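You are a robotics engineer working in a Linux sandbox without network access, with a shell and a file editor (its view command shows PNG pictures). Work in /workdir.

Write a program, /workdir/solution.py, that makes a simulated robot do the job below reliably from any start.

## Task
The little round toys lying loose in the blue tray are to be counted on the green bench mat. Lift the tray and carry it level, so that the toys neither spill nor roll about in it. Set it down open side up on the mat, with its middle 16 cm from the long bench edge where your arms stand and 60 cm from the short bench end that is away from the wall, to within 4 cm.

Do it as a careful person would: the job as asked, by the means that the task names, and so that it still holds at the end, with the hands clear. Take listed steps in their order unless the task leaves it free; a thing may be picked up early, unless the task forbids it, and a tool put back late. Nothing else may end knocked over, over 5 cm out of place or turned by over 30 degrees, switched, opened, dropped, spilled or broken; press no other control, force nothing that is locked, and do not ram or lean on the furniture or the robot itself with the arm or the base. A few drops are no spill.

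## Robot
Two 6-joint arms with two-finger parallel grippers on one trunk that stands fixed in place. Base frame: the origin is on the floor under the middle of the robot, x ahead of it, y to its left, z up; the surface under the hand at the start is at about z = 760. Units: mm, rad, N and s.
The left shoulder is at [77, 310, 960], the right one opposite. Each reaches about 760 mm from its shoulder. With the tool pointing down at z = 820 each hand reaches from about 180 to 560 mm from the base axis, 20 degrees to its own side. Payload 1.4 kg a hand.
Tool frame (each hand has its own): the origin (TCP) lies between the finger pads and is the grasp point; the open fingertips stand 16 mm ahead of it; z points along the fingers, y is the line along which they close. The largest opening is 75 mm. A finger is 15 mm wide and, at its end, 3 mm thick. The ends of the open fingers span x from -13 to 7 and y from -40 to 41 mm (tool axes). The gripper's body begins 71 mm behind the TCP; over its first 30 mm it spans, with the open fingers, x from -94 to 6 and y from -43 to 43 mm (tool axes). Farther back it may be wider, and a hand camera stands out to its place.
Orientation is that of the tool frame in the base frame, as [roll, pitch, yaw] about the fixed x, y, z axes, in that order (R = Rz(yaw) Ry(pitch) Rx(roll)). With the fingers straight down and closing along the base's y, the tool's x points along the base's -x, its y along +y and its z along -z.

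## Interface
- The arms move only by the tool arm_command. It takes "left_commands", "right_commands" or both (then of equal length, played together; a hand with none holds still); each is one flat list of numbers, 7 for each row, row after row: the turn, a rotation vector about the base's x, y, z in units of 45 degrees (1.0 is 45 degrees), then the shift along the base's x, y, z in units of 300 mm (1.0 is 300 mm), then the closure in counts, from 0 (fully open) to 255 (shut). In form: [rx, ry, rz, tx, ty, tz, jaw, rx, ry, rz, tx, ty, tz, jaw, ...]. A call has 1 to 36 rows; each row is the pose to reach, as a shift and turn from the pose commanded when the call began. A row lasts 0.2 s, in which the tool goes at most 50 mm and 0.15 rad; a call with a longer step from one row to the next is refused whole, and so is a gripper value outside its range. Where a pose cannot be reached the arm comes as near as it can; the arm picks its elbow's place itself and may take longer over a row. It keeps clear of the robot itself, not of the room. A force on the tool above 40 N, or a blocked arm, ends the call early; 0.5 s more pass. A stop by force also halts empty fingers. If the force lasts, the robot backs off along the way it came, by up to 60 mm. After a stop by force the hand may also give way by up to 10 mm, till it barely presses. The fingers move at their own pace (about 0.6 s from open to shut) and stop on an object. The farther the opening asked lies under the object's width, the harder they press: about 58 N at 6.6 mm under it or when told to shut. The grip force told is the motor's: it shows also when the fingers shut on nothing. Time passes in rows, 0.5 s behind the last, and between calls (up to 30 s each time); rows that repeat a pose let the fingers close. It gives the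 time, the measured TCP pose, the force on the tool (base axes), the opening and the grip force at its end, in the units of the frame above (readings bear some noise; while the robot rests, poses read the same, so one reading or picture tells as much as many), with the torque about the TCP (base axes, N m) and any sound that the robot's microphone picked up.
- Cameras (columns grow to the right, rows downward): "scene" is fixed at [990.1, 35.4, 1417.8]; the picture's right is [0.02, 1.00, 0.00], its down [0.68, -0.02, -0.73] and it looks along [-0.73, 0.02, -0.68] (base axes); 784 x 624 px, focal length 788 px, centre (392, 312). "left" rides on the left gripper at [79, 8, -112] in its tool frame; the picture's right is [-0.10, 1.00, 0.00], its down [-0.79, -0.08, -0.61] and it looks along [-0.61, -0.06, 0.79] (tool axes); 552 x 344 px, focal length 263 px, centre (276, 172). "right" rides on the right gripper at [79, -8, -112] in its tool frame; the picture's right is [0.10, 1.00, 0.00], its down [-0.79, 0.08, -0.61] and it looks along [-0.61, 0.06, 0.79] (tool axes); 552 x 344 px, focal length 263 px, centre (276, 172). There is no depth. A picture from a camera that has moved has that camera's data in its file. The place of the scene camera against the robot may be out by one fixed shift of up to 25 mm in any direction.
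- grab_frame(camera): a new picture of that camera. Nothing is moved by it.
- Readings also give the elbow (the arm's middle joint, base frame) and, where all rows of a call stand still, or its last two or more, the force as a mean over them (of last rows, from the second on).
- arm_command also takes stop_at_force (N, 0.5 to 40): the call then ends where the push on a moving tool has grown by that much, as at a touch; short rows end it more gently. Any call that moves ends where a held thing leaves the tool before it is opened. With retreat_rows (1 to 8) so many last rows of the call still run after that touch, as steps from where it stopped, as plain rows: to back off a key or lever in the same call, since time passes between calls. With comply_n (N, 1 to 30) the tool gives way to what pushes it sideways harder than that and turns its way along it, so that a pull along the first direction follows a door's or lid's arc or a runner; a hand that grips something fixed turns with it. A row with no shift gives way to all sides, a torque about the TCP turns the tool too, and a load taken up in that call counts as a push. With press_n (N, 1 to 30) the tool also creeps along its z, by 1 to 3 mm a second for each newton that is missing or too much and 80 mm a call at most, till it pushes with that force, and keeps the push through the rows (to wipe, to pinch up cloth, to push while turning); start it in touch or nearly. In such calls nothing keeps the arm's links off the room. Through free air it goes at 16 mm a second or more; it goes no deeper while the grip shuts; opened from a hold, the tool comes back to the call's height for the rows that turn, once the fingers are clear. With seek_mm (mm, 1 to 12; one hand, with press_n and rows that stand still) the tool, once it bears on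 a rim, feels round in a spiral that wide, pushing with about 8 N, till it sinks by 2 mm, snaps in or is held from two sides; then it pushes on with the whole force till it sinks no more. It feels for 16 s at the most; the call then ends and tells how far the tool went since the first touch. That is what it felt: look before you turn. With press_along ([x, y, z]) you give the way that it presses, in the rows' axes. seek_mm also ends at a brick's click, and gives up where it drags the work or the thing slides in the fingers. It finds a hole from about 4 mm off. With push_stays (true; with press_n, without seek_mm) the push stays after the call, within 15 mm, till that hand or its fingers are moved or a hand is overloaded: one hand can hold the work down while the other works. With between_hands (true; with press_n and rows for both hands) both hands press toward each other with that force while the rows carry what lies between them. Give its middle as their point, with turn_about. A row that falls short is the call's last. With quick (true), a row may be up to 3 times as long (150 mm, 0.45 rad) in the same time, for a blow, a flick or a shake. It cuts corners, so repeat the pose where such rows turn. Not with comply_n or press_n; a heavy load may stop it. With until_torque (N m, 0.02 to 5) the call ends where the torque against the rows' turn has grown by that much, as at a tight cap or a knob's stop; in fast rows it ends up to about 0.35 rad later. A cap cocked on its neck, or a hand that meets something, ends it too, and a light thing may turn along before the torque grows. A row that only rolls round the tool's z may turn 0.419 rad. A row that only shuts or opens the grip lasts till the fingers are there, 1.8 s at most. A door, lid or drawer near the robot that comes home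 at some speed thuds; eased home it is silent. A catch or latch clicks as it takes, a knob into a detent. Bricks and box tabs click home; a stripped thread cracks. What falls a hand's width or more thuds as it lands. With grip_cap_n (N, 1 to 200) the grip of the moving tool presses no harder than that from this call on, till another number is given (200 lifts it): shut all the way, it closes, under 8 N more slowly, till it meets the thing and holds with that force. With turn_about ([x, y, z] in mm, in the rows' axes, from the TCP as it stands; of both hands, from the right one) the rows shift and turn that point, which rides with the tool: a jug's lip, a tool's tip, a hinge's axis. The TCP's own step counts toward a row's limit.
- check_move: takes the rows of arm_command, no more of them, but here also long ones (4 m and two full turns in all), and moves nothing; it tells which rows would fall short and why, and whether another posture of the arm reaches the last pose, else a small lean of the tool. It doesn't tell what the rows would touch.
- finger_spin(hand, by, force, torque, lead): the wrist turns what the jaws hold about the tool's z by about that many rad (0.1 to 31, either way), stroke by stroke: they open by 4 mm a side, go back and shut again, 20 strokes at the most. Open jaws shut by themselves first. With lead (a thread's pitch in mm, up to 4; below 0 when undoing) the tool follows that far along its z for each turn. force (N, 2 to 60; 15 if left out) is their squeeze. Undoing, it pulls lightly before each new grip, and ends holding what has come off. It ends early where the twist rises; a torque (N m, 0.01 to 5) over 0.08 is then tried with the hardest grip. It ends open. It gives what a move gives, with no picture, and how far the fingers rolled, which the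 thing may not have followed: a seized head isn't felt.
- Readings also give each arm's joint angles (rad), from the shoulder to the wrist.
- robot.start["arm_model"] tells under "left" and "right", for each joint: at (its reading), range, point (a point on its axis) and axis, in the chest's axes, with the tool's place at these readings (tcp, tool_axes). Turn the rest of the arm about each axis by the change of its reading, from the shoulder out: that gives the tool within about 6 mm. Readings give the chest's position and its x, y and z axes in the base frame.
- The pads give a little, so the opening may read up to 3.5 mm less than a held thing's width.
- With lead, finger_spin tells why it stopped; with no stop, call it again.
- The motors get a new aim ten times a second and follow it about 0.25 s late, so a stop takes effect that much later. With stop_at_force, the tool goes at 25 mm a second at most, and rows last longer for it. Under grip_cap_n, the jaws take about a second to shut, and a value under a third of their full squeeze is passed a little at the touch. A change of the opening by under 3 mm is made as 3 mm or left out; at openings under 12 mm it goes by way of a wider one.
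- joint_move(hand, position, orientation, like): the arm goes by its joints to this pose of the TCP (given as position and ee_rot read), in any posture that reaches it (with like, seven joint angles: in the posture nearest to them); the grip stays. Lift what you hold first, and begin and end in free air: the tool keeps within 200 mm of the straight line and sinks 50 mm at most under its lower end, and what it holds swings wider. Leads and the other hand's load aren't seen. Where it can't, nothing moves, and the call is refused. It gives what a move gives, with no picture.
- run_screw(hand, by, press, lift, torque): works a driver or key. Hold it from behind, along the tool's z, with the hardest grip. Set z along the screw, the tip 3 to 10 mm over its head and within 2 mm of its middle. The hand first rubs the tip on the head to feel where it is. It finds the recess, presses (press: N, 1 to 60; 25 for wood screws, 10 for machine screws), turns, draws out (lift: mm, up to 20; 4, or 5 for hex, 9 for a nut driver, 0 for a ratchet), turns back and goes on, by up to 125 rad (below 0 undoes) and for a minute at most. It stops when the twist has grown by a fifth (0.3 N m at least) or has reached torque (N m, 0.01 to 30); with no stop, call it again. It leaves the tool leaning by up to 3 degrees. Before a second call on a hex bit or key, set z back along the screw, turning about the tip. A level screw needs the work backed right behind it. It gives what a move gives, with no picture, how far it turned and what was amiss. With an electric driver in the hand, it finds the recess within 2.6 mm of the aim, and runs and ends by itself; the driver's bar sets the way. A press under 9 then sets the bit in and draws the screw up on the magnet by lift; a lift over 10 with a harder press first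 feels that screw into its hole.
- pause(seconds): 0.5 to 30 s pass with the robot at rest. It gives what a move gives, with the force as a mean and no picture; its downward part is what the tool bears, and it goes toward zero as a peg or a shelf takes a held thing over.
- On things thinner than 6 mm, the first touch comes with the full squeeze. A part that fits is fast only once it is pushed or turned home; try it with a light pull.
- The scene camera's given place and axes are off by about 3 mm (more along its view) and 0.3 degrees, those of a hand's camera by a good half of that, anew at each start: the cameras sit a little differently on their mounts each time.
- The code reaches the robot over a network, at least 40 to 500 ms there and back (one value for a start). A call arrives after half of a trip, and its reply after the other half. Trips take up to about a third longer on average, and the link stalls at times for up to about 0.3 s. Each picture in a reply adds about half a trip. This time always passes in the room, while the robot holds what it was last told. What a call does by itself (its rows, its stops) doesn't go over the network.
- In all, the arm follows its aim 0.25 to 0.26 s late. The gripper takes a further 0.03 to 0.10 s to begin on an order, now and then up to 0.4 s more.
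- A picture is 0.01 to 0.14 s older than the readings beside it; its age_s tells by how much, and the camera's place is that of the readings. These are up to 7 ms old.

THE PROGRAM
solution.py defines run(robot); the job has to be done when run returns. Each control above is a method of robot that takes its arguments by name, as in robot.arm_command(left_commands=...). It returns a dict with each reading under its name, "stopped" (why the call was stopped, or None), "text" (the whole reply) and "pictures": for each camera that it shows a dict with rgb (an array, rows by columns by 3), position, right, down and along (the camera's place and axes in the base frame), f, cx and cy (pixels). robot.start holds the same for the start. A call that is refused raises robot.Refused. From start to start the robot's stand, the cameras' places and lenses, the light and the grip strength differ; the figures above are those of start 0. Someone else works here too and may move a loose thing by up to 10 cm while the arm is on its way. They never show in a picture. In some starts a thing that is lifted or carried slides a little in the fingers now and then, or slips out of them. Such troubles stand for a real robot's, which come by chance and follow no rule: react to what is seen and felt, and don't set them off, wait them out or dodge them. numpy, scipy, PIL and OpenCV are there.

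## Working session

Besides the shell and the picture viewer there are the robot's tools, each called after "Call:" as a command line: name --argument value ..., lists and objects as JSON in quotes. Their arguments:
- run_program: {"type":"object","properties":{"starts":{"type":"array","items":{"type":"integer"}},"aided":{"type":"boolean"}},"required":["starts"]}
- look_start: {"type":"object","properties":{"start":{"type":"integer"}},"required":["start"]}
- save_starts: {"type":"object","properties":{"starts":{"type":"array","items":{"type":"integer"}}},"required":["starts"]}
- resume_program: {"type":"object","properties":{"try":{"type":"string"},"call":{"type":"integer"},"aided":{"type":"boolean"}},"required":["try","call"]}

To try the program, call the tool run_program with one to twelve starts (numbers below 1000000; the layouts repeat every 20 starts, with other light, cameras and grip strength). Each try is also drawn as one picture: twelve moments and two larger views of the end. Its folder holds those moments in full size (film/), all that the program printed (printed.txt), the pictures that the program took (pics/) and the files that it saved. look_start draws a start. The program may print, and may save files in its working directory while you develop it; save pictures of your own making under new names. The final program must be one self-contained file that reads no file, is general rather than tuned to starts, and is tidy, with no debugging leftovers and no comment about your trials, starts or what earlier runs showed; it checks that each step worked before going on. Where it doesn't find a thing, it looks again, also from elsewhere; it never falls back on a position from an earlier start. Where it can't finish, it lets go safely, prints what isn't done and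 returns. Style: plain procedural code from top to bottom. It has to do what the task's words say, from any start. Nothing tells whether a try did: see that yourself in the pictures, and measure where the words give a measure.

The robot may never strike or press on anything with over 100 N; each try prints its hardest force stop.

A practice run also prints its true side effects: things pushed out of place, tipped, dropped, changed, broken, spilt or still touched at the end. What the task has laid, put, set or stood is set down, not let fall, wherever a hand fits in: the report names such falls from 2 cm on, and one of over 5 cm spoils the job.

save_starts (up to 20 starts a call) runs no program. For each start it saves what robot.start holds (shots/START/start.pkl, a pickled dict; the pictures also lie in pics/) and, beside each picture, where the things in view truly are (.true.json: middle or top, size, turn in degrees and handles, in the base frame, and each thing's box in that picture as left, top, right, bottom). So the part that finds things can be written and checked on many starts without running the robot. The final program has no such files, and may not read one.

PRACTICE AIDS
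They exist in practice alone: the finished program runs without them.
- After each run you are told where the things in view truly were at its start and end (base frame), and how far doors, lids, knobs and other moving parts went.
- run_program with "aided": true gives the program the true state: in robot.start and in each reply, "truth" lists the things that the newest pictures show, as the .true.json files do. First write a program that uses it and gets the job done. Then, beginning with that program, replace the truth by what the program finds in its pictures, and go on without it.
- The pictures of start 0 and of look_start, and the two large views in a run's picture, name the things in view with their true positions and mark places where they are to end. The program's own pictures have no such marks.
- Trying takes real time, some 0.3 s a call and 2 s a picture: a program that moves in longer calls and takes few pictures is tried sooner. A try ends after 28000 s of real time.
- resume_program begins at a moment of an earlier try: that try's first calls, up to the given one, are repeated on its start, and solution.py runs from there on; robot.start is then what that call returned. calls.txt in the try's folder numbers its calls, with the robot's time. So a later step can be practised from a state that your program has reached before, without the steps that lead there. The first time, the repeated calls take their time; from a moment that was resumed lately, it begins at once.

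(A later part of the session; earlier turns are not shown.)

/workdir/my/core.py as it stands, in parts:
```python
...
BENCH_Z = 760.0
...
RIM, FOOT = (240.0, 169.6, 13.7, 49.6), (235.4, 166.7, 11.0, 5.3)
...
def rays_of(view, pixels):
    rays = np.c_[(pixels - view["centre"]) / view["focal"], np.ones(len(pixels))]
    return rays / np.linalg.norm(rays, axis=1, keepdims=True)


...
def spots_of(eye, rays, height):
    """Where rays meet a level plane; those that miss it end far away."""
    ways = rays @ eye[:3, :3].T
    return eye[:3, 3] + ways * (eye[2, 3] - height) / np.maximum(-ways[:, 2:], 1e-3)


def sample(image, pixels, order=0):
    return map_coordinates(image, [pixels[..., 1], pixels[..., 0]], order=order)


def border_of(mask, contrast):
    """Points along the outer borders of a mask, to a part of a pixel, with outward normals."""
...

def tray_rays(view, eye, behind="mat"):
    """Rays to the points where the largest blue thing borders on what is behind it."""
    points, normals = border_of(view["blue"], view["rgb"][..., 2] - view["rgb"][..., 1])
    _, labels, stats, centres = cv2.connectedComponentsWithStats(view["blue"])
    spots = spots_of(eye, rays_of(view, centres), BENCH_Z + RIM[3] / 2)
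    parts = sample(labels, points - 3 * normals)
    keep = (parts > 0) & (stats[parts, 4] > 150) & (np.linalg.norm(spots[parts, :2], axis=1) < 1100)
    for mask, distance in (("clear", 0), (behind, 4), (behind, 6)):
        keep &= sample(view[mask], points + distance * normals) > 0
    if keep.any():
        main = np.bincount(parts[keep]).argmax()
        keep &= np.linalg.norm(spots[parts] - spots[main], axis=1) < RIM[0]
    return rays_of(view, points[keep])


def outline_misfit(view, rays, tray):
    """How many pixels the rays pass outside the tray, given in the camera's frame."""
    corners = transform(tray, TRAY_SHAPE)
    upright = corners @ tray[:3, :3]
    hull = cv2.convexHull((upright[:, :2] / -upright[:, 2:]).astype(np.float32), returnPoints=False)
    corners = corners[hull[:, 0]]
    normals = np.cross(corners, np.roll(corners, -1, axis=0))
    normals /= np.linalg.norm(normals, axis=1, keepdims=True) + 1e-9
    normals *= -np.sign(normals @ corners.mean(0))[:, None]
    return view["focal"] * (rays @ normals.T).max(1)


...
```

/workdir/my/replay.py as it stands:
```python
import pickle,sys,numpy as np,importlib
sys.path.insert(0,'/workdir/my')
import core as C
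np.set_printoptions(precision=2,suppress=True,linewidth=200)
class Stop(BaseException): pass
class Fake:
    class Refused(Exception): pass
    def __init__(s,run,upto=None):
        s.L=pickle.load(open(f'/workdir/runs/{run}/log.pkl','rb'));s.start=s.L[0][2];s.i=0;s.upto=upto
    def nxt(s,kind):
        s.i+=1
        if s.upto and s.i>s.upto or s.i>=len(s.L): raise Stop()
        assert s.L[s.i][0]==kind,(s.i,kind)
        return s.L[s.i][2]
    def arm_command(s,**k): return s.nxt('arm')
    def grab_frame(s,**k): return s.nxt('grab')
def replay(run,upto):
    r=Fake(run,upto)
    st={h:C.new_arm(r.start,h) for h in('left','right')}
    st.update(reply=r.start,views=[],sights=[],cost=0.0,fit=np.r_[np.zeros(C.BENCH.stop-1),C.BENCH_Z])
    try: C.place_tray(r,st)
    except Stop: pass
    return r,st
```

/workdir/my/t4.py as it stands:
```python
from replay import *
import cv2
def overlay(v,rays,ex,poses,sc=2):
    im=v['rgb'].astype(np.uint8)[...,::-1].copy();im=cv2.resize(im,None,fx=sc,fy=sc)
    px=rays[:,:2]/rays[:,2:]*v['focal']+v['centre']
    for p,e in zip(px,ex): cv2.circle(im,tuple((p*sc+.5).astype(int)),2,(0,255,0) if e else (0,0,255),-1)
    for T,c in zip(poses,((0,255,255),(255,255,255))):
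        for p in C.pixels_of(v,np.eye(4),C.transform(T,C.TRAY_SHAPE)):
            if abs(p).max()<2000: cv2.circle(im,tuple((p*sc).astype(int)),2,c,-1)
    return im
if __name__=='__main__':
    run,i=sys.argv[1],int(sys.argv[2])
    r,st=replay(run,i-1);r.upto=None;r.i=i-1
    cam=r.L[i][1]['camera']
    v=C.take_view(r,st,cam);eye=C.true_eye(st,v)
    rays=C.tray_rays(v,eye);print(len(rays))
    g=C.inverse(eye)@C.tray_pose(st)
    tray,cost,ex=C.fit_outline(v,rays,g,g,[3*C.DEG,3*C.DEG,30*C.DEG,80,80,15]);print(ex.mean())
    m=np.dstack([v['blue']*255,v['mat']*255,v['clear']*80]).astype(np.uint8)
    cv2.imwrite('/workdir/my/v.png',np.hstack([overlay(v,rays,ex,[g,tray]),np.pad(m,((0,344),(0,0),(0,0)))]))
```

View /workdir/my/v.png

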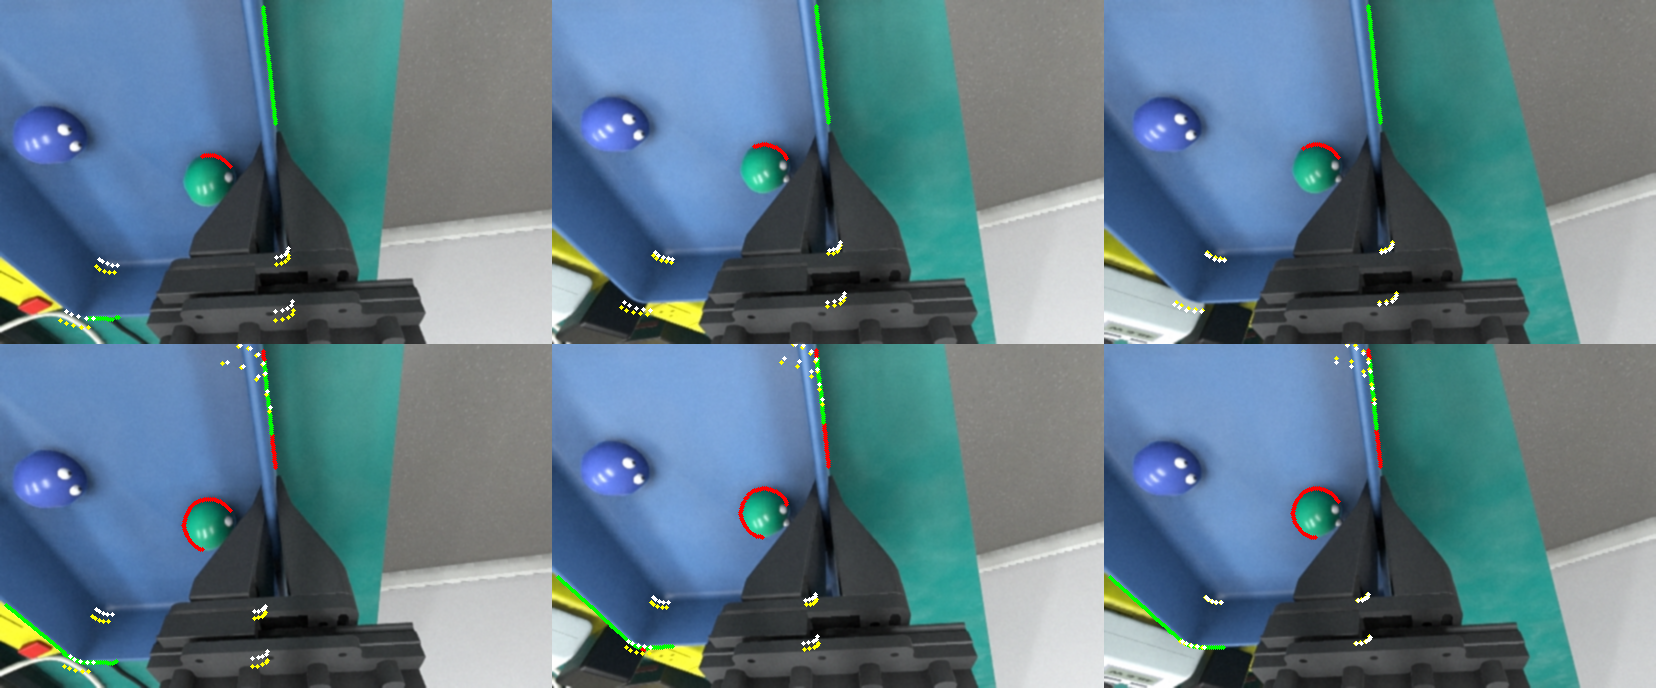

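```bash
cd /workdir && python3 - <<'EOF'
s=open('my/core.py').read()
def rep(a,b):
    global s
    assert s.count(a)==1,a
    s=s.replace(a,b)
i=s.index("def tray_rays");j=s.index("def outline_misfit")
s=s[:i]+'''def tray_rays(view, eye, behind="mat"):
    """Rays to the outline of the largest blue thing, where the named mask shows behind it."""
    blue = view["blue"] & view["clear"]
    points, normals = border_of(blue, view["rgb"][..., 2] - view["rgb"][..., 1])
    _, labels, stats, centres = cv2.connectedComponentsWithStats(blue)
    spots = spots_of(eye, rays_of(view, centres), BENCH_Z + RIM[3] / 2)
    parts = sample(labels, points - 3 * normals)
    keep = (parts > 0) & (stats[parts, 4] > 150) & (np.linalg.norm(spots[parts, :2], axis=1) < 1100)
    # The outline is convex, so borders inside a part's hull are those of toys or things in front.
    hulls = [cv2.convexHull(part) for part in cv2.findContours(blue, cv2.RETR_EXTERNAL, cv2.CHAIN_APPROX_SIMPLE)[0]]
    keep &= sample(cv2.polylines(np.zeros_like(blue), hulls, True, 1, thickness=7), points) > 0
    for distance in (4, 6):
        keep &= sample(view[behind] & view["clear"], points + distance * normals) > 0
    if keep.any():
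        main = np.bincount(parts[keep]).argmax()
        keep &= np.linalg.norm(spots[parts] - spots[main], axis=1) < RIM[0]
    return rays_of(view, points[keep])


'''+s[j:]
open('my/core.py','w').write(s)
EOF
cd my; python3 data.py '00[789]'; python3 t9.py
```

```text
007_start0 16 cost 55 goalerr [2.65 1.65] trayerr [ 1.03 -1.38] 134.7
008_start1 16 cost 63 goalerr [ 0.56 -2.73] trayerr [0.63 0.61] 135.1
008_start2 16 cost 68 goalerr [ 0.93 -4.14] trayerr [-0.05 -3.74] 134.9
008_start3 16 cost 69 goalerr [ 1.6 -1.1] trayerr [-0.99 -2.43] 135.0
009_start10 16 cost 46 goalerr [-0.02  1.06] trayerr [-0.03  1.67] 134.8
009_start11 16 cost 114 goalerr [ 0.03 -6.19] trayerr [-0.02 -5.49] 134.9
009_start12 16 cost 51 goalerr [1.15 1.22] trayerr [-0.97  0.94] 135.0
009_start3 16 cost 68 goalerr [ 1.27 -1.52] trayerr [-1.17 -2.51] 135.0
009_start4 16 cost 65 goalerr [0.96 0.6 ] trayerr [-1.12  0.29] 134.9
009_start5 16 cost 47 goalerr [-3.06  4.12] trayerr [1.27 9.25] 134.9
009_start6 16 cost 70 goalerr [ 2.51 -0.92] trayerr [ 0.66 -2.62] 134.8
009_start7 16 cost 63 goalerr [1.97 2.03] trayerr [-4.36 -3.84] 134.8
009_start8 16 cost 53 goalerr [0.23 0.43] trayerr [-1.1  -0.01] 134.8
009_start9 16 cost 74 goalerr [0.21 1.84] trayerr [-0.1   3.17] 134.9
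007_start0 mat 14 dz [ 0.  2.  1.  1.  3.  2.  0.  0.  1.  0. -1.  0. -1.  2.] tilt err max 1.5 minexpl 1.00
007_start0 clear 14 dz [ 0.  2.  2.  3.  2.  1.  1.  2.  1. -1. -0.  2.  1.  2.] tilt err max 1.5 minexpl 0.99
008_start1 mat 14 dz [-1. -1.  0.  1. -1. -2. -0. -0. -0.  1.  2.  3.  2.  1.] tilt err max 1.6 minexpl 1.00
008_start1 clear 14 dz [-1. -0.  1.  1.  0.  0.  2.  0.  1.  1.  2.  3.  2.  1.] tilt err max 1.6 minexpl 1.00
008_start2 mat 14 dz [ 1.  1.  2.  2.  2.  1.  0. -0.  0. -0. -1.  0.  1.  2.] tilt err max 1.0 minexpl 0.98
008_start2 clear 14 dz [0. 1. 3. 3. 2. 1. 1. 2. 2. 1. 1. 3. 2. 1.] tilt err max 0.8 minexpl 0.99
008_start3 mat 3 dz [2. 1. 1.] tilt err max 0.2 minexpl 1.00
008_start3 clear 3 dz [2. 1. 1.] tilt err max 0.2 minexpl 1.00
009_start10 mat 14 dz [2. 2. 2. 4. 1. 1. 1. 1. 1. 2. 1. 4. 4. 5.] tilt err max 1.1 minexpl 1.00
009_start10 clear 14 dz [2. 2. 2. 3. 2. 2. 3. 3. 3. 3. 4. 4. 4. 5.] tilt err max 0.9 minexpl 1.00
009_start11 mat 14 dz [-1. -1. -1.  1.  1.  0.  1.  1.  1.  1.  1.  1.  1.  1.] tilt err max 1.5 minexpl 1.00
009_start11 clear 14 dz [-1. -0. -0.  1. -0. -0.  0. -1.  0.  1.  1.  1. -0.  1.] tilt err max 1.5 minexpl 1.00
009_start12 mat 5 dz [2. 1. 1. 4. 2.] tilt err max 0.7 minexpl 1.00
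009_start12 clear 5 dz [ 1. -0.  1.  3.  3.] tilt err max 0.9 minexpl 1.00
009_start3 mat 14 dz [2. 1. 2. 2. 2. 2. 1. 2. 2. 1. 6. 5. 6. 4.] tilt err max 1.9 minexpl 1.00
009_start3 clear 14 dz [1. 1. 2. 1. 2. 2. 1. 3. 3. 0. 3. 3. 4. 5.] tilt err max 1.3 minexpl 1.00
009_start4 mat 14 dz [ 0.  2. -1.  1.  1. -1.  0.  0.  1.  0.  2.  1.  1.  1.] tilt err max 0.9 minexpl 1.00
009_start4 clear 14 dz [ 0.  2. -1.  0.  1. -0.  2. -1.  1.  0.  2.  1.  1.  1.] tilt err max 0.9 minexpl 1.00
009_start5 mat 14 dz [-0. -1. -1. -1.  1.  1.  1.  1.  2.  1.  2.  2.  2.  1.] tilt err max 0.9 minexpl 1.00
009_start5 clear 14 dz [-0. -0.  1. -1.  1.  1.  1.  1.  2.  1.  2.  2.  1.  1.] tilt err max 0.8 minexpl 1.00
009_start6 mat 14 dz [1. 1. 3. 3. 2. 2. 3. 3. 3. 3. 3. 4. 4. 5.] tilt err max 0.7 minexpl 1.00
009_start6 clear 14 dz [1. 0. 3. 4. 1. 1. 1. 3. 3. 1. 1. 3. 3. 4.] tilt err max 0.9 minexpl 1.00
009_start8 mat 14 dz [1. 1. 2. 2. 2. 1. 0. 1. 0. 1. 2. 2. 2. 2.] tilt err max 0.9 minexpl 1.00
009_start8 clear 14 dz [1. 1. 2. 2. 1. 1. 1. 2. 1. 1. 2. 3. 3. 3.] tilt err max 0.8 minexpl 1.00
009_start9 mat 14 dz [-0.  1.  2.  2.  4.  8.  7. 10. 10.  2.  1.  2.  2.  2.] tilt err max 2.4 minexpl 1.00
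009_start9 clear 14 dz [-0.  2.  2.  2.  1.  1.  1.  1.  1.  2.  1.  2.  2.  2.] tilt err max 0.7 minexpl 0.98
```

```bash
cd /workdir && cat my/core.py
```

```text
"""Carry the blue tray, level, to its place on the green bench mat.

The hands truly lie some degrees off their readings, so both are first
calibrated on the tray's outline and the bench's edges; the same fit gives the
place. The left hand then pinches a wall of the tray and carries it in short
legs, looking after each how the tray sits in the fingers.

Units are mm and rad. A pose is a 4x4 matrix in the base frame. An offset is
six numbers: a rotation vector, then a shift.
"""
import cv2
import numpy as np
from scipy.ndimage import map_coordinates
from scipy.optimize import least_squares
from scipy.spatial.transform import Rotation

DEG = np.pi / 180

# The job.
FROM_EDGE, FROM_END = 160.0, 600.0
GOOD_ENOUGH = 30.0                      # of the 40 allowed; the rest is for errors
BENCH_Z = 760.0
LIFT = 35.0
ATTEMPTS = 8

# The tray: length, width, corner radius and height of its rim and of its foot.
RIM, FOOT = (240.0, 169.6, 13.7, 49.6), (235.4, 166.7, 11.0, 5.3)
WALL = 4.0
TOY_HEIGHT = 17.0                       # of a toy's middle over the tray's underside

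# The grip.
OPEN, NARROW = 75.0, 22.0
GRIP_HEIGHT = 25.0                      # of the TCP over the tray's underside
FINGERTIP = 16.0

# The robot.
JOINTS = [0, 1, 3, 4, 5, 6]
FRICTION = np.array([0.2, 0.75, 0.45, 0.35, 0.28, 0.3]) * DEG    # lag of a moving joint
STRAIGHT_ELBOW = 12 * DEG
PLATE = np.array([[-90.0, -430.0, 790.0], [160.0, 430.0, 850.0]])   # the arms' mount
HAND_SPHERES = np.array([[79, 8, -112, 35], [0, 0, 0, 25], [0, 45, -85, 25],
                         [0, -45, -85, 25], [-85, 45, -85, 25], [-85, -45, -85, 25]])
# Corners of the hand in its tool frame; those of a finger count from its inner face.
FINGER = np.array([[8, 0, 17], [8, 4, 17], [-13, 0, 17], [-13, 4, 17], [13, 22, -52],
                   [13, 0, -67], [13, 24, -67], [-60, 0, -67], [-60, 24, -67]])
PALM = np.array([[13, 26, -67], [13, -26, -67], [9, 42, -72], [9, -42, -72], [0, 42, -90], [0, -42, -90]])
# Where the hand cameras look from, and their roll about the line of sight.
STATIONS = {"left": [((300, 160, 1100), 0), ((330, 420, 1060), 0), ((260, 330, 1100), 45)],
            "right": [((220, -300, 1100), -35), ((220, -170, 1100), 0), ((240, -230, 1120), 40)]}
WATCH_STATION = (190, -390, 1090)

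# The fitted vector: eighteen errors for each camera (six each of the joints, of the
# hand and of the mount), the bench (heading and offset of its edge, offset of its
# end, height), then x, y and heading for each spot where the tray has been seen.
ERRORS = {"left": slice(0, 18), "right": slice(18, 36), "scene": slice(36, 54)}
BENCH = slice(54, 58)
HAND_SPREAD = np.r_[np.array([0.5, 0.25, 0.25, 3.0, 2.5, 3.0]) * DEG,
                    [0.2 * DEG] * 3, [1.6] * 3, [0.25 * DEG] * 3, [2.5] * 3]
SCENE_SPREAD = [1.0] * 12 + [0.3 * DEG] * 3 + [13.0] * 3
PICTURE_SPREAD = np.array([0.12 * DEG] * 3 + [0.8] * 3)

# The map of bare mat.
CELL = 4.0
MAP_X, MAP_Y = np.arange(0.0, 1000.0, CELL), np.arange(-600.0, 600.0, CELL)


class CannotFinish(Exception):
    """The job cannot be brought to its end."""


# ---------------------------------------------------------------- geometry

def turn(vector):
    return cv2.Rodrigues(np.array(vector, float))[0]


def pose(rotation, position):
    result = np.eye(4)
    result[:3, :3], result[:3, 3] = rotation, position
    return result


def inverse(frame):
    return pose(frame[:3, :3].T, -frame[:3, :3].T @ frame[:3, 3])


def transform(frame, points):
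    return points @ frame[:3, :3].T + frame[:3, 3]


def nudge(frame, by):
    return pose(turn(by[:3]) @ frame[:3, :3], frame[:3, 3] + by[3:])


def offset(start, end):
    """The offset that nudges start onto end."""
    rotation = Rotation.from_matrix(end[:3, :3] @ start[:3, :3].T)
    return np.r_[rotation.as_rotvec(), end[:3, 3] - start[:3, 3]]


def raised(frame, height):
    return nudge(frame, [0, 0, 0, 0, 0, height])


def level_pose(x, y, heading, z):
    return pose(turn([0, 0, heading]), [x, y, z])


def heading_of(vector):
    return np.arctan2(vector[1], vector[0])


def direction(heading):
    return np.array([np.cos(heading), np.sin(heading), 0.0])


def wrapped(angle, period=2 * np.pi):
    return (angle + period / 2) % period - period / 2


def tilt_of(frame):
    return np.arccos(min(1.0, frame[2, 2]))


def fingers_down(heading, lean):
    """Tool axes with the fingers leaning from straight down toward a heading."""
    return turn([0, 0, heading]) @ turn([0, -lean, 0]) @ np.diag([-1.0, 1.0, -1.0])


def rounded_rectangle(length, width, radius, height):
    angles = (np.arange(4)[:, None] * np.pi / 2 + np.linspace(0, np.pi / 2, 5)).ravel()
    signs = np.repeat([[1, 1], [-1, 1], [-1, -1], [1, -1]], 5, axis=0)
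    points = signs * [length / 2 - radius, width / 2 - radius]
    points = points + radius * np.c_[np.cos(angles), np.sin(angles)]
    return np.c_[points, np.full(20, height)]


def rectangle_grid(length, width, step, height):
    x, y = np.meshgrid(np.linspace(-length / 2, length / 2, int(length / step) + 1),
                       np.linspace(-width / 2, width / 2, int(width / step) + 1))
    return np.stack([x, y, np.full_like(x, height)], axis=-1)


def plate_distance(points):
    return np.linalg.norm(points - np.clip(points, *PLATE), axis=-1)


TRAY_SHAPE = np.vstack([rounded_rectangle(*RIM), rounded_rectangle(*FOOT)])
TRAY_AREA = np.vstack([rounded_rectangle(*RIM),
                       rectangle_grid(RIM[0], RIM[1] - 28, 14, 0).reshape(-1, 3),
                       rectangle_grid(RIM[0] - 28, RIM[1], 14, 0).reshape(-1, 3)])


# ---------------------------------------------------------------- the arms

def picture_pose(picture):
    axes = np.c_[picture["right"], picture["down"], picture["along"]]
    return pose(Rotation.from_matrix(axes).as_matrix(), picture["position"])


def read_pose(reply, hand):
    rotation = Rotation.from_euler("xyz", reply[hand + "_ee_rot"])
    return pose(rotation.as_matrix(), reply[hand + "_position"])


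def read_joints(reply, hand):
    return np.array(reply[hand + "_joint angles"])[JOINTS]


def new_arm(start, hand):
    model = start["arm_model"][hand]
    axes = np.array(model["axis"])[JOINTS]
    tool_axes = Rotation.from_matrix(np.array(model["tool_axes"]).T).as_matrix()
    arm = {"chest": pose(np.array(start["chest axes"]).T, start["chest position"]),
           "axes": axes / np.linalg.norm(axes, axis=1, keepdims=True),
           "points": np.array(model["point"])[JOINTS],
           "at": np.array(model["at"])[JOINTS],
           "limits": np.array(model["range"])[JOINTS].T,
           "tool": pose(tool_axes, model["tcp"]),
           "camera": inverse(read_pose(start, hand)) @ picture_pose(start["pictures"][hand]),
           "opening": OPEN}
    take_over(arm, start, hand)
    arm["first_joints"], arm["first_place"] = arm["aim"], kinematics(arm, arm["aim"])[0][:3, 3]
    return arm


def take_over(arm, reply, hand):
    """Go on from where the arm stands, whatever it was last told."""
    arm.update(aim=read_joints(reply, hand), command=read_pose(reply, hand),
               slack=np.zeros(6), trim=np.zeros(6))


def kinematics(arm, joints):
    """The tool's pose as read, and how each joint nudges it."""
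    frame, axes, points = arm["chest"], [], []
    for axis, point, angle in zip(arm["axes"], arm["points"], joints - arm["at"]):
        axes.append(frame[:3, :3] @ axis)
        points.append(transform(frame, point))
        rotation = turn(axis * angle)
        frame = frame @ pose(rotation, point - rotation @ point)
    frame = frame @ arm["tool"]
    return frame, np.c_[np.array(axes), np.cross(axes, frame[:3, 3] - np.array(points))].T


def true_kinematics(arm, joints, errors):
    """The tool's true pose, how each joint nudges it and how each error does.

    The joints' errors turn the tool everywhere, but shift it only away from where it began.
    """
    frame, jacobian = kinematics(arm, joints + errors[:6])
    first, at_first = kinematics(arm, arm["first_joints"] + errors[:6])
    by_mount = np.eye(6)
    by_mount[3:, :3] = np.cross(np.eye(3), frame[:3, 3] - transform(arm["chest"], arm["points"][0])).T
    effect = np.c_[np.r_[jacobian[:3], jacobian[3:] - at_first[3:]], np.kron(np.eye(2), frame[:3, :3]), by_mount]
    error = effect[:, 6:] @ errors[6:] + np.r_[0, 0, 0, arm["first_place"] - first[:3, 3]]
    return nudge(frame, error), jacobian, effect


def true_tool(state, hand, joints=None):
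    """Where the tool truly is at these joint angles, by default the latest read."""
    if joints is None:
        joints = read_joints(state["reply"], hand)
    return true_kinematics(state[hand], joints, state["fit"][ERRORS[hand]])[0]


def solve_joints(state, hand, target, joints=None):
    """Joint angles that bring the tool nearest to a true pose, and by how much they miss."""
    arm = state[hand]
    joints = arm["aim"] if joints is None else joints
    weights = np.array([200.0] * 3 + [1.0] * 3)
    for _ in range(40):
        frame, jacobian, _ = true_kinematics(arm, joints, state["fit"][ERRORS[hand]])
        miss, jacobian = weights * offset(frame, target), weights[:, None] * jacobian
        step = np.linalg.solve(jacobian.T @ jacobian + 100 * np.eye(6), jacobian.T @ miss)
        moved = np.clip(joints + step * min(1.0, 0.3 / (np.abs(step).max() + 1e-9)),
                        arm["limits"][0] + 0.03, arm["limits"][1] - 0.03)
        change, joints = np.abs(moved - joints).max(), moved
        if change < 2e-4:
            break
    return joints, np.linalg.norm(miss)


def drive(robot, state, hand, path):
    """Take the joints along a path, leading each by its friction. False if it was stopped."""
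    arm = state[hand]
    commands = [arm["command"]]
    for joints in [*path, path[-1]]:
        arm["slack"] = np.clip(arm["slack"] + (joints - arm["aim"]) / (0.15 * DEG), -1, 1)
        arm["aim"] = joints
        led = np.clip(joints + FRICTION * arm["slack"] + arm["trim"],
                      arm["limits"][0] + 0.01, arm["limits"][1] - 0.01)
        last = commands[-1]
        step = offset(last, kinematics(arm, led)[0])
        parts = 1 + int(max(np.linalg.norm(step[:3]) / 0.14, np.linalg.norm(step[3:]) / 48))
        commands += [nudge(last, step * (k + 1) / parts) for k in range(parts)]
    closure = round(255 * (1 - arm["opening"] / OPEN))
    units = [np.pi / 4] * 3 + [300.0] * 3
    for first in range(1, len(commands), 36):
        batch = commands[first:first + 36]
        rows = [[*(offset(arm["command"], command) / units), closure] for command in batch]
        reply = robot.arm_command(**{hand + "_commands": np.ravel(rows).tolist()})
        state["reply"], arm["command"] = reply, batch[-1]
        if reply["stopped"] or "out of reach" in reply["text"]:
            take_over(arm, reply, hand)
            return False
    return True


def eased(rows):
    t = np.arange(1, rows + 1) / rows
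    return t * t * (3 - 2 * t)


def swing(robot, state, hand, target):
    """Go through free air by the joints, as near to a pose as the arm can."""
    arm = state[hand]
    start, end = arm["aim"], solve_joints(state, hand, target)[0]
    rows = 3 + int(np.abs(end - start).max() / 0.09)
    return drive(robot, state, hand, [start + t * (end - start) for t in eased(rows)])


def glide(robot, state, target, speed=45.0, learn=True):
    """Take the left tool straight to a pose; with learn, make up from now on for its sag."""
    arm = state["left"]
    start = true_tool(state, "left", arm["aim"])
    way = offset(start, target)
    length = max(np.linalg.norm(way[3:]), 300 * np.linalg.norm(way[:3]))
    path = [arm["aim"]]
    for t in eased(2 + int(length / (0.2 * speed))):
        path.append(solve_joints(state, "left", nudge(start, t * way), path[-1])[0])
    arrived = drive(robot, state, "left", path[1:])
    if arrived and learn:
        short = arm["aim"] - read_joints(state["reply"], "left")
        arm["trim"] = np.clip(arm["trim"] + 0.5 * short, -3 * DEG, 3 * DEG)
    return arrived


def set_fingers(robot, state, opening):
    """Open or shut the left hand where it stands and give the gap that it reaches."""
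    arm = state["left"]
    arm["opening"] = opening
    for _ in range(3):
        drive(robot, state, "left", [arm["aim"]] * 3)
        if abs(state["reply"]["left_finger_gap"] - opening) < WALL + 3:
            break
    return state["reply"]["left_finger_gap"]


def aim_camera(robot, state, hand, station, target, roll=0.0):
    """Look from a station so that the target shows above the fingers in the picture."""
    sight = np.array(target, float) - station
    sight /= np.linalg.norm(sight)
    axes = turn(sight * roll * DEG) @ fingers_down(heading_of(sight), np.arccos(-sight[2]) - 19 * DEG)
    swing(robot, state, hand, pose(axes, station - axes @ state[hand]["camera"][:3, 3]))


# ---------------------------------------------------------------- pictures

def take_view(robot, state, camera):
    """A new picture, sorted by colour, with the camera's place as it is read."""
    picture = robot.grab_frame(camera=camera)["pictures"][camera]
    view = {"camera": camera, "eye": picture_pose(picture), "focal": picture["f"],
            "centre": np.array([picture["cx"], picture["cy"]]) - 0.5,
            "rgb": cv2.GaussianBlur(picture["rgb"].astype(np.float32), (0, 0), 0.8)}
    view["clear"] = np.ones(picture["rgb"].shape[:2], np.uint8)
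    view["arm"], view["joints"] = state.get(camera), None
    if view["arm"]:
        view["joints"] = read_joints(state["reply"], camera)
        finger = FINGER + [0, state["reply"][camera + "_finger_gap"] / 2, 0]
        for part in (finger, finger * [1, -1, 1], PALM):
            corners = pixels_of(view, view["arm"]["camera"], part).astype(np.int32)
            cv2.fillConvexPoly(view["clear"], cv2.convexHull(corners), 0)
        view["clear"] = cv2.erode(view["clear"], np.ones((11, 11)))

    red, green, blue = np.moveaxis(np.log(view["rgb"] + 8), -1, 0)
    hue, strongest = blue - green, np.maximum(green, blue)
    greenish = (strongest - red > 0.4) & (np.abs(hue) < 0.13)
    if greenish.sum() > 500:
        hue = hue - np.median(hue[greenish])
    coloured = (strongest - red > 0.28) & (strongest > np.log(42))
    for name, mask in (("mat", np.abs(hue) < 0.14), ("blue", hue >= 0.14), ("coloured", True)):
        view[name] = cv2.morphologyEx((mask & coloured).astype(np.uint8), cv2.MORPH_OPEN, np.ones((3, 3)))
    view["tint"] = hue - (green - red)
    return view


def camera_pose(view, fit):
    """Where the camera of a view truly was, and how each of its errors nudges it."""
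    errors = fit[ERRORS[view["camera"]]]
    if not view["arm"]:
        return nudge(view["eye"], errors[12:]), np.c_[np.zeros((6, 12)), np.eye(6)]
    tool, _, effect = true_kinematics(view["arm"], view["joints"], errors)
    eye = tool @ inverse(kinematics(view["arm"], view["joints"])[0]) @ view["eye"]
    return eye, np.r_[effect[:3], effect[3:] + np.cross(effect[:3].T, eye[:3, 3] - tool[:3, 3]).T]
< truncated lines 356-647 >
...look(robot, state, "scene")["shows_tray"]:
        return
    targets = [(560, 150), (420, -150), (650, 350), (650, -100), (330, 0)]
    if tray_pose(state) is not None:
        targets.insert(0, tray_pose(state)[:2, 3])
    for target in targets:
        for hand in ("left", "right"):
            aim_camera(robot, state, hand, STATIONS[hand][0][0], [*target, BENCH_Z])
            if look(robot, state, hand)["shows_tray"]:
                return
    raise CannotFinish("the tray was not found")


def calibrate(robot, state):
    """Look at the tray and the long edge from several sides with each hand."""
    for hand in ("right", "left"):
        stations = STATIONS[hand] + [(np.add(place, [30, 0, -40]), 20 - roll) for place, roll in STATIONS[hand]]
        for station, roll in stations:
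            aim_camera(robot, state, hand, station, raised(tray_pose(state), 25)[:3, 3], roll)
            look(robot, state, hand)
            if times_seen(state, "tray", hand) >= 3 and times_seen(state, "edge", hand) >= 2:
                break
        if times_seen(state, "tray", hand) < 2 or not times_seen(state, "edge", hand):
            raise CannotFinish(f"the {hand} hand's camera did not see the tray and the bench's edge")


def find_end(robot, state):
    """Look for the bench's free end with the right hand, which keeps close to its own foot."""
    along = state["fit"][BENCH][0] + np.pi / 2
    between = pose(fingers_down(-40 * DEG, 10 * DEG), [210, -380, 1010])
    swing(robot, state, "right", between)
    for place, off, lean in (((100, -460, 1000), 10, 8), ((50, -475, 935), -5, 5), ((40, -470, 1000), -15, 5),
                             ((60, -470, 1010), 0, 22), ((60, -470, 1010), 20, 35)):
        swing(robot, state, "right", pose(fingers_down(along + off * DEG, lean * DEG), place))
        look(robot, state, "right")
        if times_seen(state, "end") >= 3:
            break
    swing(robot, state, "right", between)
    if times_seen(state, "end") < 2:
        raise CannotFinish("the free end of the bench was not found")


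def map_room(robot, state):
    """Look over the place and note for each cell of the bench how far the bare mat reaches."""
    goal = goal_point(state)
    away = direction(heading_of(goal - WATCH_STATION))
    for along in (-85, 75):
        aim_camera(robot, state, "right", WATCH_STATION, goal + along * away)
        look(robot, state, "right")
    cells = np.stack([*np.meshgrid(MAP_X, MAP_Y, indexing="ij"), np.full((len(MAP_X), len(MAP_Y)), goal[2])], axis=-1)
    bare = np.zeros(cells.shape[:2], bool)
    for age, view in zip(range(len(state["views"]), 0, -1), state["views"]):
        if view["camera"] != "scene":
            pixels = pixels_of(view, true_eye(state, view), cells)
            bare |= sample(view["mat"] & view["clear"], pixels) > 0
            if age <= 2:
                other = view["clear"] & (cv2.dilate(view["blue"], np.ones((7, 7))) == 0) & (view["mat"] == 0)
                bare &= sample(other, pixels) == 0
    under_tray = np.abs(transform(inverse(tray_pose(state)), cells)[..., :2]) < np.array(RIM[:2]) / 2 + 8
    bare |= under_tray.all(axis=-1)
    specks = cv2.connectedComponentsWithStats((~bare).astype(np.uint8))
    bare |= specks[2][specks[1], 4] < 6
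    bare &= plate_distance(cells + [0, 0, RIM[3]]) > 0
    state["room"] = CELL * (cv2.distanceTransform(bare.astype(np.uint8), cv2.DIST_L2, 5) - 0.5)


def room_at(state, points):
    """Distance from these points to the nearest thing on the mat, or to its border."""
    return sample(state["room"], (points[..., 1::-1] - [MAP_Y[0], MAP_X[0]]) / CELL, order=1)


# ---------------------------------------------------------------- planning

def free_places(state):
    """For each heading, the best pose of the tray near the goal, as (cost, pose)."""
    goal, tray = goal_point(state), tray_pose(state)
    shifts = rectangle_grid(48, 48, 4, 0).reshape(-1, 3)
    shifts = shifts[np.linalg.norm(shifts, axis=1) <= 24]
    places = []
    for change in np.arange(-120, 121, 4) * DEG:
        place = level_pose(*goal[:2], heading_of(tray[:, 0]) + change, goal[2])
        room = room_at(state, transform(place, TRAY_AREA) + shifts[:, None]).min(axis=1)
        costs = (shifts ** 2).sum(1) / 10 ** 2 + (np.maximum(0, 22 - room) / 6) ** 2 + (change / (35 * DEG)) ** 2
        best = np.where(room > 3, costs, np.inf).argmin()
        if room[best] > 3:
            places.append((costs[best], nudge(place, np.r_[0, 0, 0, shifts[best]])))
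    return sorted(places, key=lambda place: place[0])


def possible_grips(state, toys):
    """Pinches of a wall that keep off the toys, as (cost, the tool's pose in the tray's frame)."""
    tray, grips = tray_pose(state), []
    for side in range(4):
        inward, along = direction(side * np.pi / 2), direction((side + 1) * np.pi / 2)
        middle = -inward * (RIM[side % 2] - WALL) / 2 + [0, 0, GRIP_HEIGHT]
        for way in (1, -1):
            for lean in (-10, 0, 10, 18, 25):
                axes = fingers_down(heading_of(way * along), lean * DEG)
                options = []
                for slide in (0, -10, 10, -20, 20, -35, 35):
                    point = middle + slide * along
                    apart = (toys - point - axes @ [-3, 0, FINGERTIP / 2]) @ np.c_[inward, along]
                    gaps = np.linalg.norm(np.maximum(0, np.abs(apart) - [NARROW / 2 + 4, 12]), axis=1)
                    gap = gaps.min(initial=100)
                    outside = room_at(state, transform(tray, point - 25 * inward)[None])[0]
                    cost = (slide / 20) ** 2 + (max(0, 6 - gap) / 2) ** 2 + 4 * (outside < 5)
                    options.append((cost + (lean / 25) ** 2 + 3 * (side % 2 == 0), pose(axes, point)))
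                grips.append(min(options, key=lambda option: option[0]))
    return grips


def reach_cost(state, tool, joints=None):
    """How awkward a pose is for the left arm (inf if it won't do), and the joints that reach it."""
    joints, miss = solve_joints(state, "left", tool, joints)
    limits = state["left"]["limits"]
    margins = np.minimum(joints - limits[0], limits[1] - joints)
    margins[2] = min(margins[2], (joints[2] - STRAIGHT_ELBOW) / 2)
    spheres = plate_distance(transform(tool, HAND_SPHERES[:, :3])) - HAND_SPHERES[:, 3]
    if miss > 1 or margins.min() < 0.07 or spheres.min() < 0:
        return np.inf, joints
    return (np.maximum(0, 0.25 - margins) ** 2).sum() / 0.12 ** 2, joints


def choose_place(state, grip, places):
    """The best of these places to which the arm can take the tray in this grip, as (cost, pose)."""
    tray = tray_pose(state)
    pick_cost, joints = reach_cost(state, tray @ grip, state["left"]["at"])
    pick_cost = max(pick_cost, reach_cost(state, raised(tray @ grip, LIFT + 10), joints)[0])
    best = (np.inf, None)
    for cost, place in places:
        if pick_cost + cost >= best[0]:
            break
        worst, reached = 0.0, joints
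        for share, height in ((0.5, LIFT), (1, LIFT), (1, 0)):
            if worst < np.inf:
                on_way = raised(nudge(tray, share * offset(tray, place)), height)
                awkward, reached = reach_cost(state, on_way @ grip, reached)
                worst = max(worst, awkward)
        best = min(best, (pick_cost + cost + worst, place), key=lambda option: option[0])
    return best


def plan_carry(state, toys):
    """Choose a grip and a place: at the goal if one grip will do, else part of the way there."""
    tray, places = tray_pose(state), free_places(state)
    if not places:
        raise CannotFinish("there is no room for the tray at its place")
    stages = [(0.0, nudge(tray, share * offset(tray, places[0][1]))) for share in (0.7, 0.5, 0.3)]
    stages = [stage for stage in stages if room_at(state, transform(stage[1], TRAY_AREA)).min() > 3]
    for options in (places, stages):
        best = (np.inf, None, None)
        for grip_cost, grip in sorted(possible_grips(state, toys), key=lambda grip: grip[0]):
            if grip_cost < best[0]:
                cost, place = choose_place(state, grip, options)
                best = min(best, (grip_cost + cost, grip, place), key=lambda option: option[0])
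        if best[0] < np.inf:
            return best[1:]
    raise CannotFinish("the left hand cannot reach a wall of the tray")


# ---------------------------------------------------------------- the job

def follow_tray(robot, state):
    """Look at the tray with the left hand. False if it is not seen or has been moved."""
    before = tray_pose(state)
    if not look(robot, state, "left", afresh=True)["shows_tray"]:
        return False
    state["fit"][-1] = heading_of(before[:, 0]) + wrapped(state["fit"][-1] - heading_of(before[:, 0]), np.pi)
    change = offset(before, tray_pose(state))
    return np.linalg.norm(change[3:]) < 12 and abs(change[2]) < 4 * DEG


def tray_in_hand(robot, state, expected, spread):
    """The tray in the left tool's frame as the hand's camera sees it, or None."""
    view = take_view(robot, state, "left")
    rays = tray_rays(view, true_eye(state, view))
    if len(rays) < 40:
        return None
    tool = inverse(state["left"]["camera"])
    tray, _, explained = fit_outline(view, rays, tool @ expected, tool, spread)
    return inverse(tool) @ tray if explained.mean() > 0.5 else None


def take_hold(robot, state, grip):
    """Pinch the tray's wall. Gives the tray in the tool's frame, or None if that did not work."""
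    arm = state["left"]
    backward = np.r_[0, 0, 0, -80 * direction(heading_of(-(tray_pose(state) @ grip)[:, 0]))]
    swing(robot, state, "left", nudge(raised(tray_pose(state) @ grip, 110), backward))
    if not follow_tray(robot, state):
        return None
    glide(robot, state, raised(tray_pose(state) @ grip, 62), speed=90)
    if not follow_tray(robot, state):
        return None
    arm["opening"] = NARROW
    glide(robot, state, raised(tray_pose(state) @ grip, 45))
    if not follow_tray(robot, state):
        return None
    for height in (45, 20, 0):
        target = raised(tray_pose(state) @ grip, height)
        for _ in range(3):
            if not glide(robot, state, target, speed=30):
                return None
            miss = (inverse(target) @ true_tool(state, "left"))[:3, 3]
            if abs(miss[1]) < 2.5 and np.linalg.norm(miss) < 7:
                break
        if abs(miss[1]) > 5 or np.linalg.norm(miss) > 12:
            return None
    spread = [0.5 * DEG, 0.5 * DEG, 3 * DEG, 10, 10, 3]
    seen = tray_in_hand(robot, state, inverse(true_tool(state, "left")) @ tray_pose(state), spread)
    if seen is None or np.linalg.norm((seen @ grip)[:3, 3]) > 12:
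        return None
    if not WALL / 2 < set_fingers(robot, state, 0.0) < WALL + 3:
        return None
    return tray_in_hand(robot, state, seen, spread)


def still_held(state):
    return state["reply"]["left_finger_gap"] > WALL / 2


def carry(robot, state, held, place):
    """Lift the tray, carry it level and set it down, early if the grip gets poor."""
    slip_spread = [0.3 * DEG, 6 * DEG, 0.3 * DEG, 8, 0.5, 8]
    tray = true_tool(state, "left") @ held
    start = level_pose(*tray[:2, 3], heading_of(tray[:, 0]), place[2, 3])
    way = offset(start, place)
    legs = 1 + int(max(np.linalg.norm(way[3:]) / 50, abs(way[2]) / (10 * DEG)))
    route = [(start, 4), (start, 18)] + [(nudge(start, way * k / legs), LIFT) for k in range(legs + 1)]
    for spot, height in route:
        arrived = glide(robot, state, raised(spot, height) @ inverse(held))
        if not still_held(state):
            print("The tray slipped out of the fingers.")
            return
        seen = tray_in_hand(robot, state, held, slip_spread)
        held = held if seen is None else seen
        bite = RIM[3] - inverse(held)[2, 3]
        if not arrived or bite < 0 or (bite < 8 and room_at(state, transform(spot, TRAY_AREA)).min() > 3):
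            print("The carry is broken off for a new grip.")
            break
    for height in (20, 7):
        if still_held(state) and (true_tool(state, "left") @ held)[2, 3] > spot[2, 3] + height:
            glide(robot, state, raised(spot, height) @ inverse(held), speed=30)
            seen = tray_in_hand(robot, state, held, slip_spread) if still_held(state) else None
            held = held if seen is None else seen
    for depth in (3, 7):
        glide(robot, state, raised(spot, -depth) @ inverse(held), speed=15, learn=False)
        if not still_held(state) or (true_tool(state, "left") @ held)[2, 3] < spot[2, 3] + 3:
            break


def let_go(robot, state):
    """Open the left hand a little and draw it straight up, clear of the tray."""
    arm = state["left"]
    if arm["opening"] < NARROW:
        set_fingers(robot, state, NARROW)
    arm["trim"] = np.zeros(6)
    tool = true_tool(state, "left")
    if tool[2, 3] < BENCH_Z + 120:
        glide(robot, state, raised(tool, BENCH_Z + 130 - tool[2, 3]), speed=60, learn=False)
    set_fingers(robot, state, OPEN)


def look_at_tray(robot, state):
    """Draw the left hand back to where it sees the tray; gives the toys in it."""
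    for attempt in range(3):
        tray = tray_pose(state)
        station = tray[:3, 3] + [0, 0, 310] - 240 * direction(heading_of(tray[:3, 3] - [0, 380, 0]))
        aim_camera(robot, state, "left", station, raised(tray, 25)[:3, 3], 20 * attempt)
        view = look(robot, state, "left")
        if view["shows_tray"]:
            return sight_toys(state, view, tray_pose(state))
        find_tray(robot, state)
    raise CannotFinish("the left hand's camera did not see the tray")


def place_tray(robot, state):
    find_tray(robot, state)
    calibrate(robot, state)
    find_end(robot, state)
    for attempt in range(ATTEMPTS + 1):
        toys = look_at_tray(robot, state)
        miss = np.linalg.norm((tray_pose(state)[:3, 3] - goal_point(state))[:2])
        if miss < GOOD_ENOUGH:
            print(f"Done: the tray stands {miss:.0f} mm from its place and the hands are clear.")
            return
        if attempt == ATTEMPTS:
            raise CannotFinish(f"the tray is still {miss:.0f} mm from its place")
        map_room(robot, state)
        grip, place = plan_carry(state, toys)
        held = take_hold(robot, state, grip)
        if held is not None:
            carry(robot, state, held, place)
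            left_at = true_tool(state, "left") @ held
            state["fit"] = np.r_[state["fit"], left_at[:2, 3], heading_of(left_at[:, 0])]
        let_go(robot, state)


def run(robot):
    state = {hand: new_arm(robot.start, hand) for hand in ("left", "right")}
    state.update(reply=robot.start, views=[], sights=[], cost=0.0,
                 fit=np.r_[np.zeros(BENCH.stop - 1), BENCH_Z])
    try:
        place_tray(robot, state)
    except (CannotFinish, robot.Refused) as reason:
        let_go(robot, state)
        print(f"Not done: the tray has not been set down at its place, because {reason}.")
```

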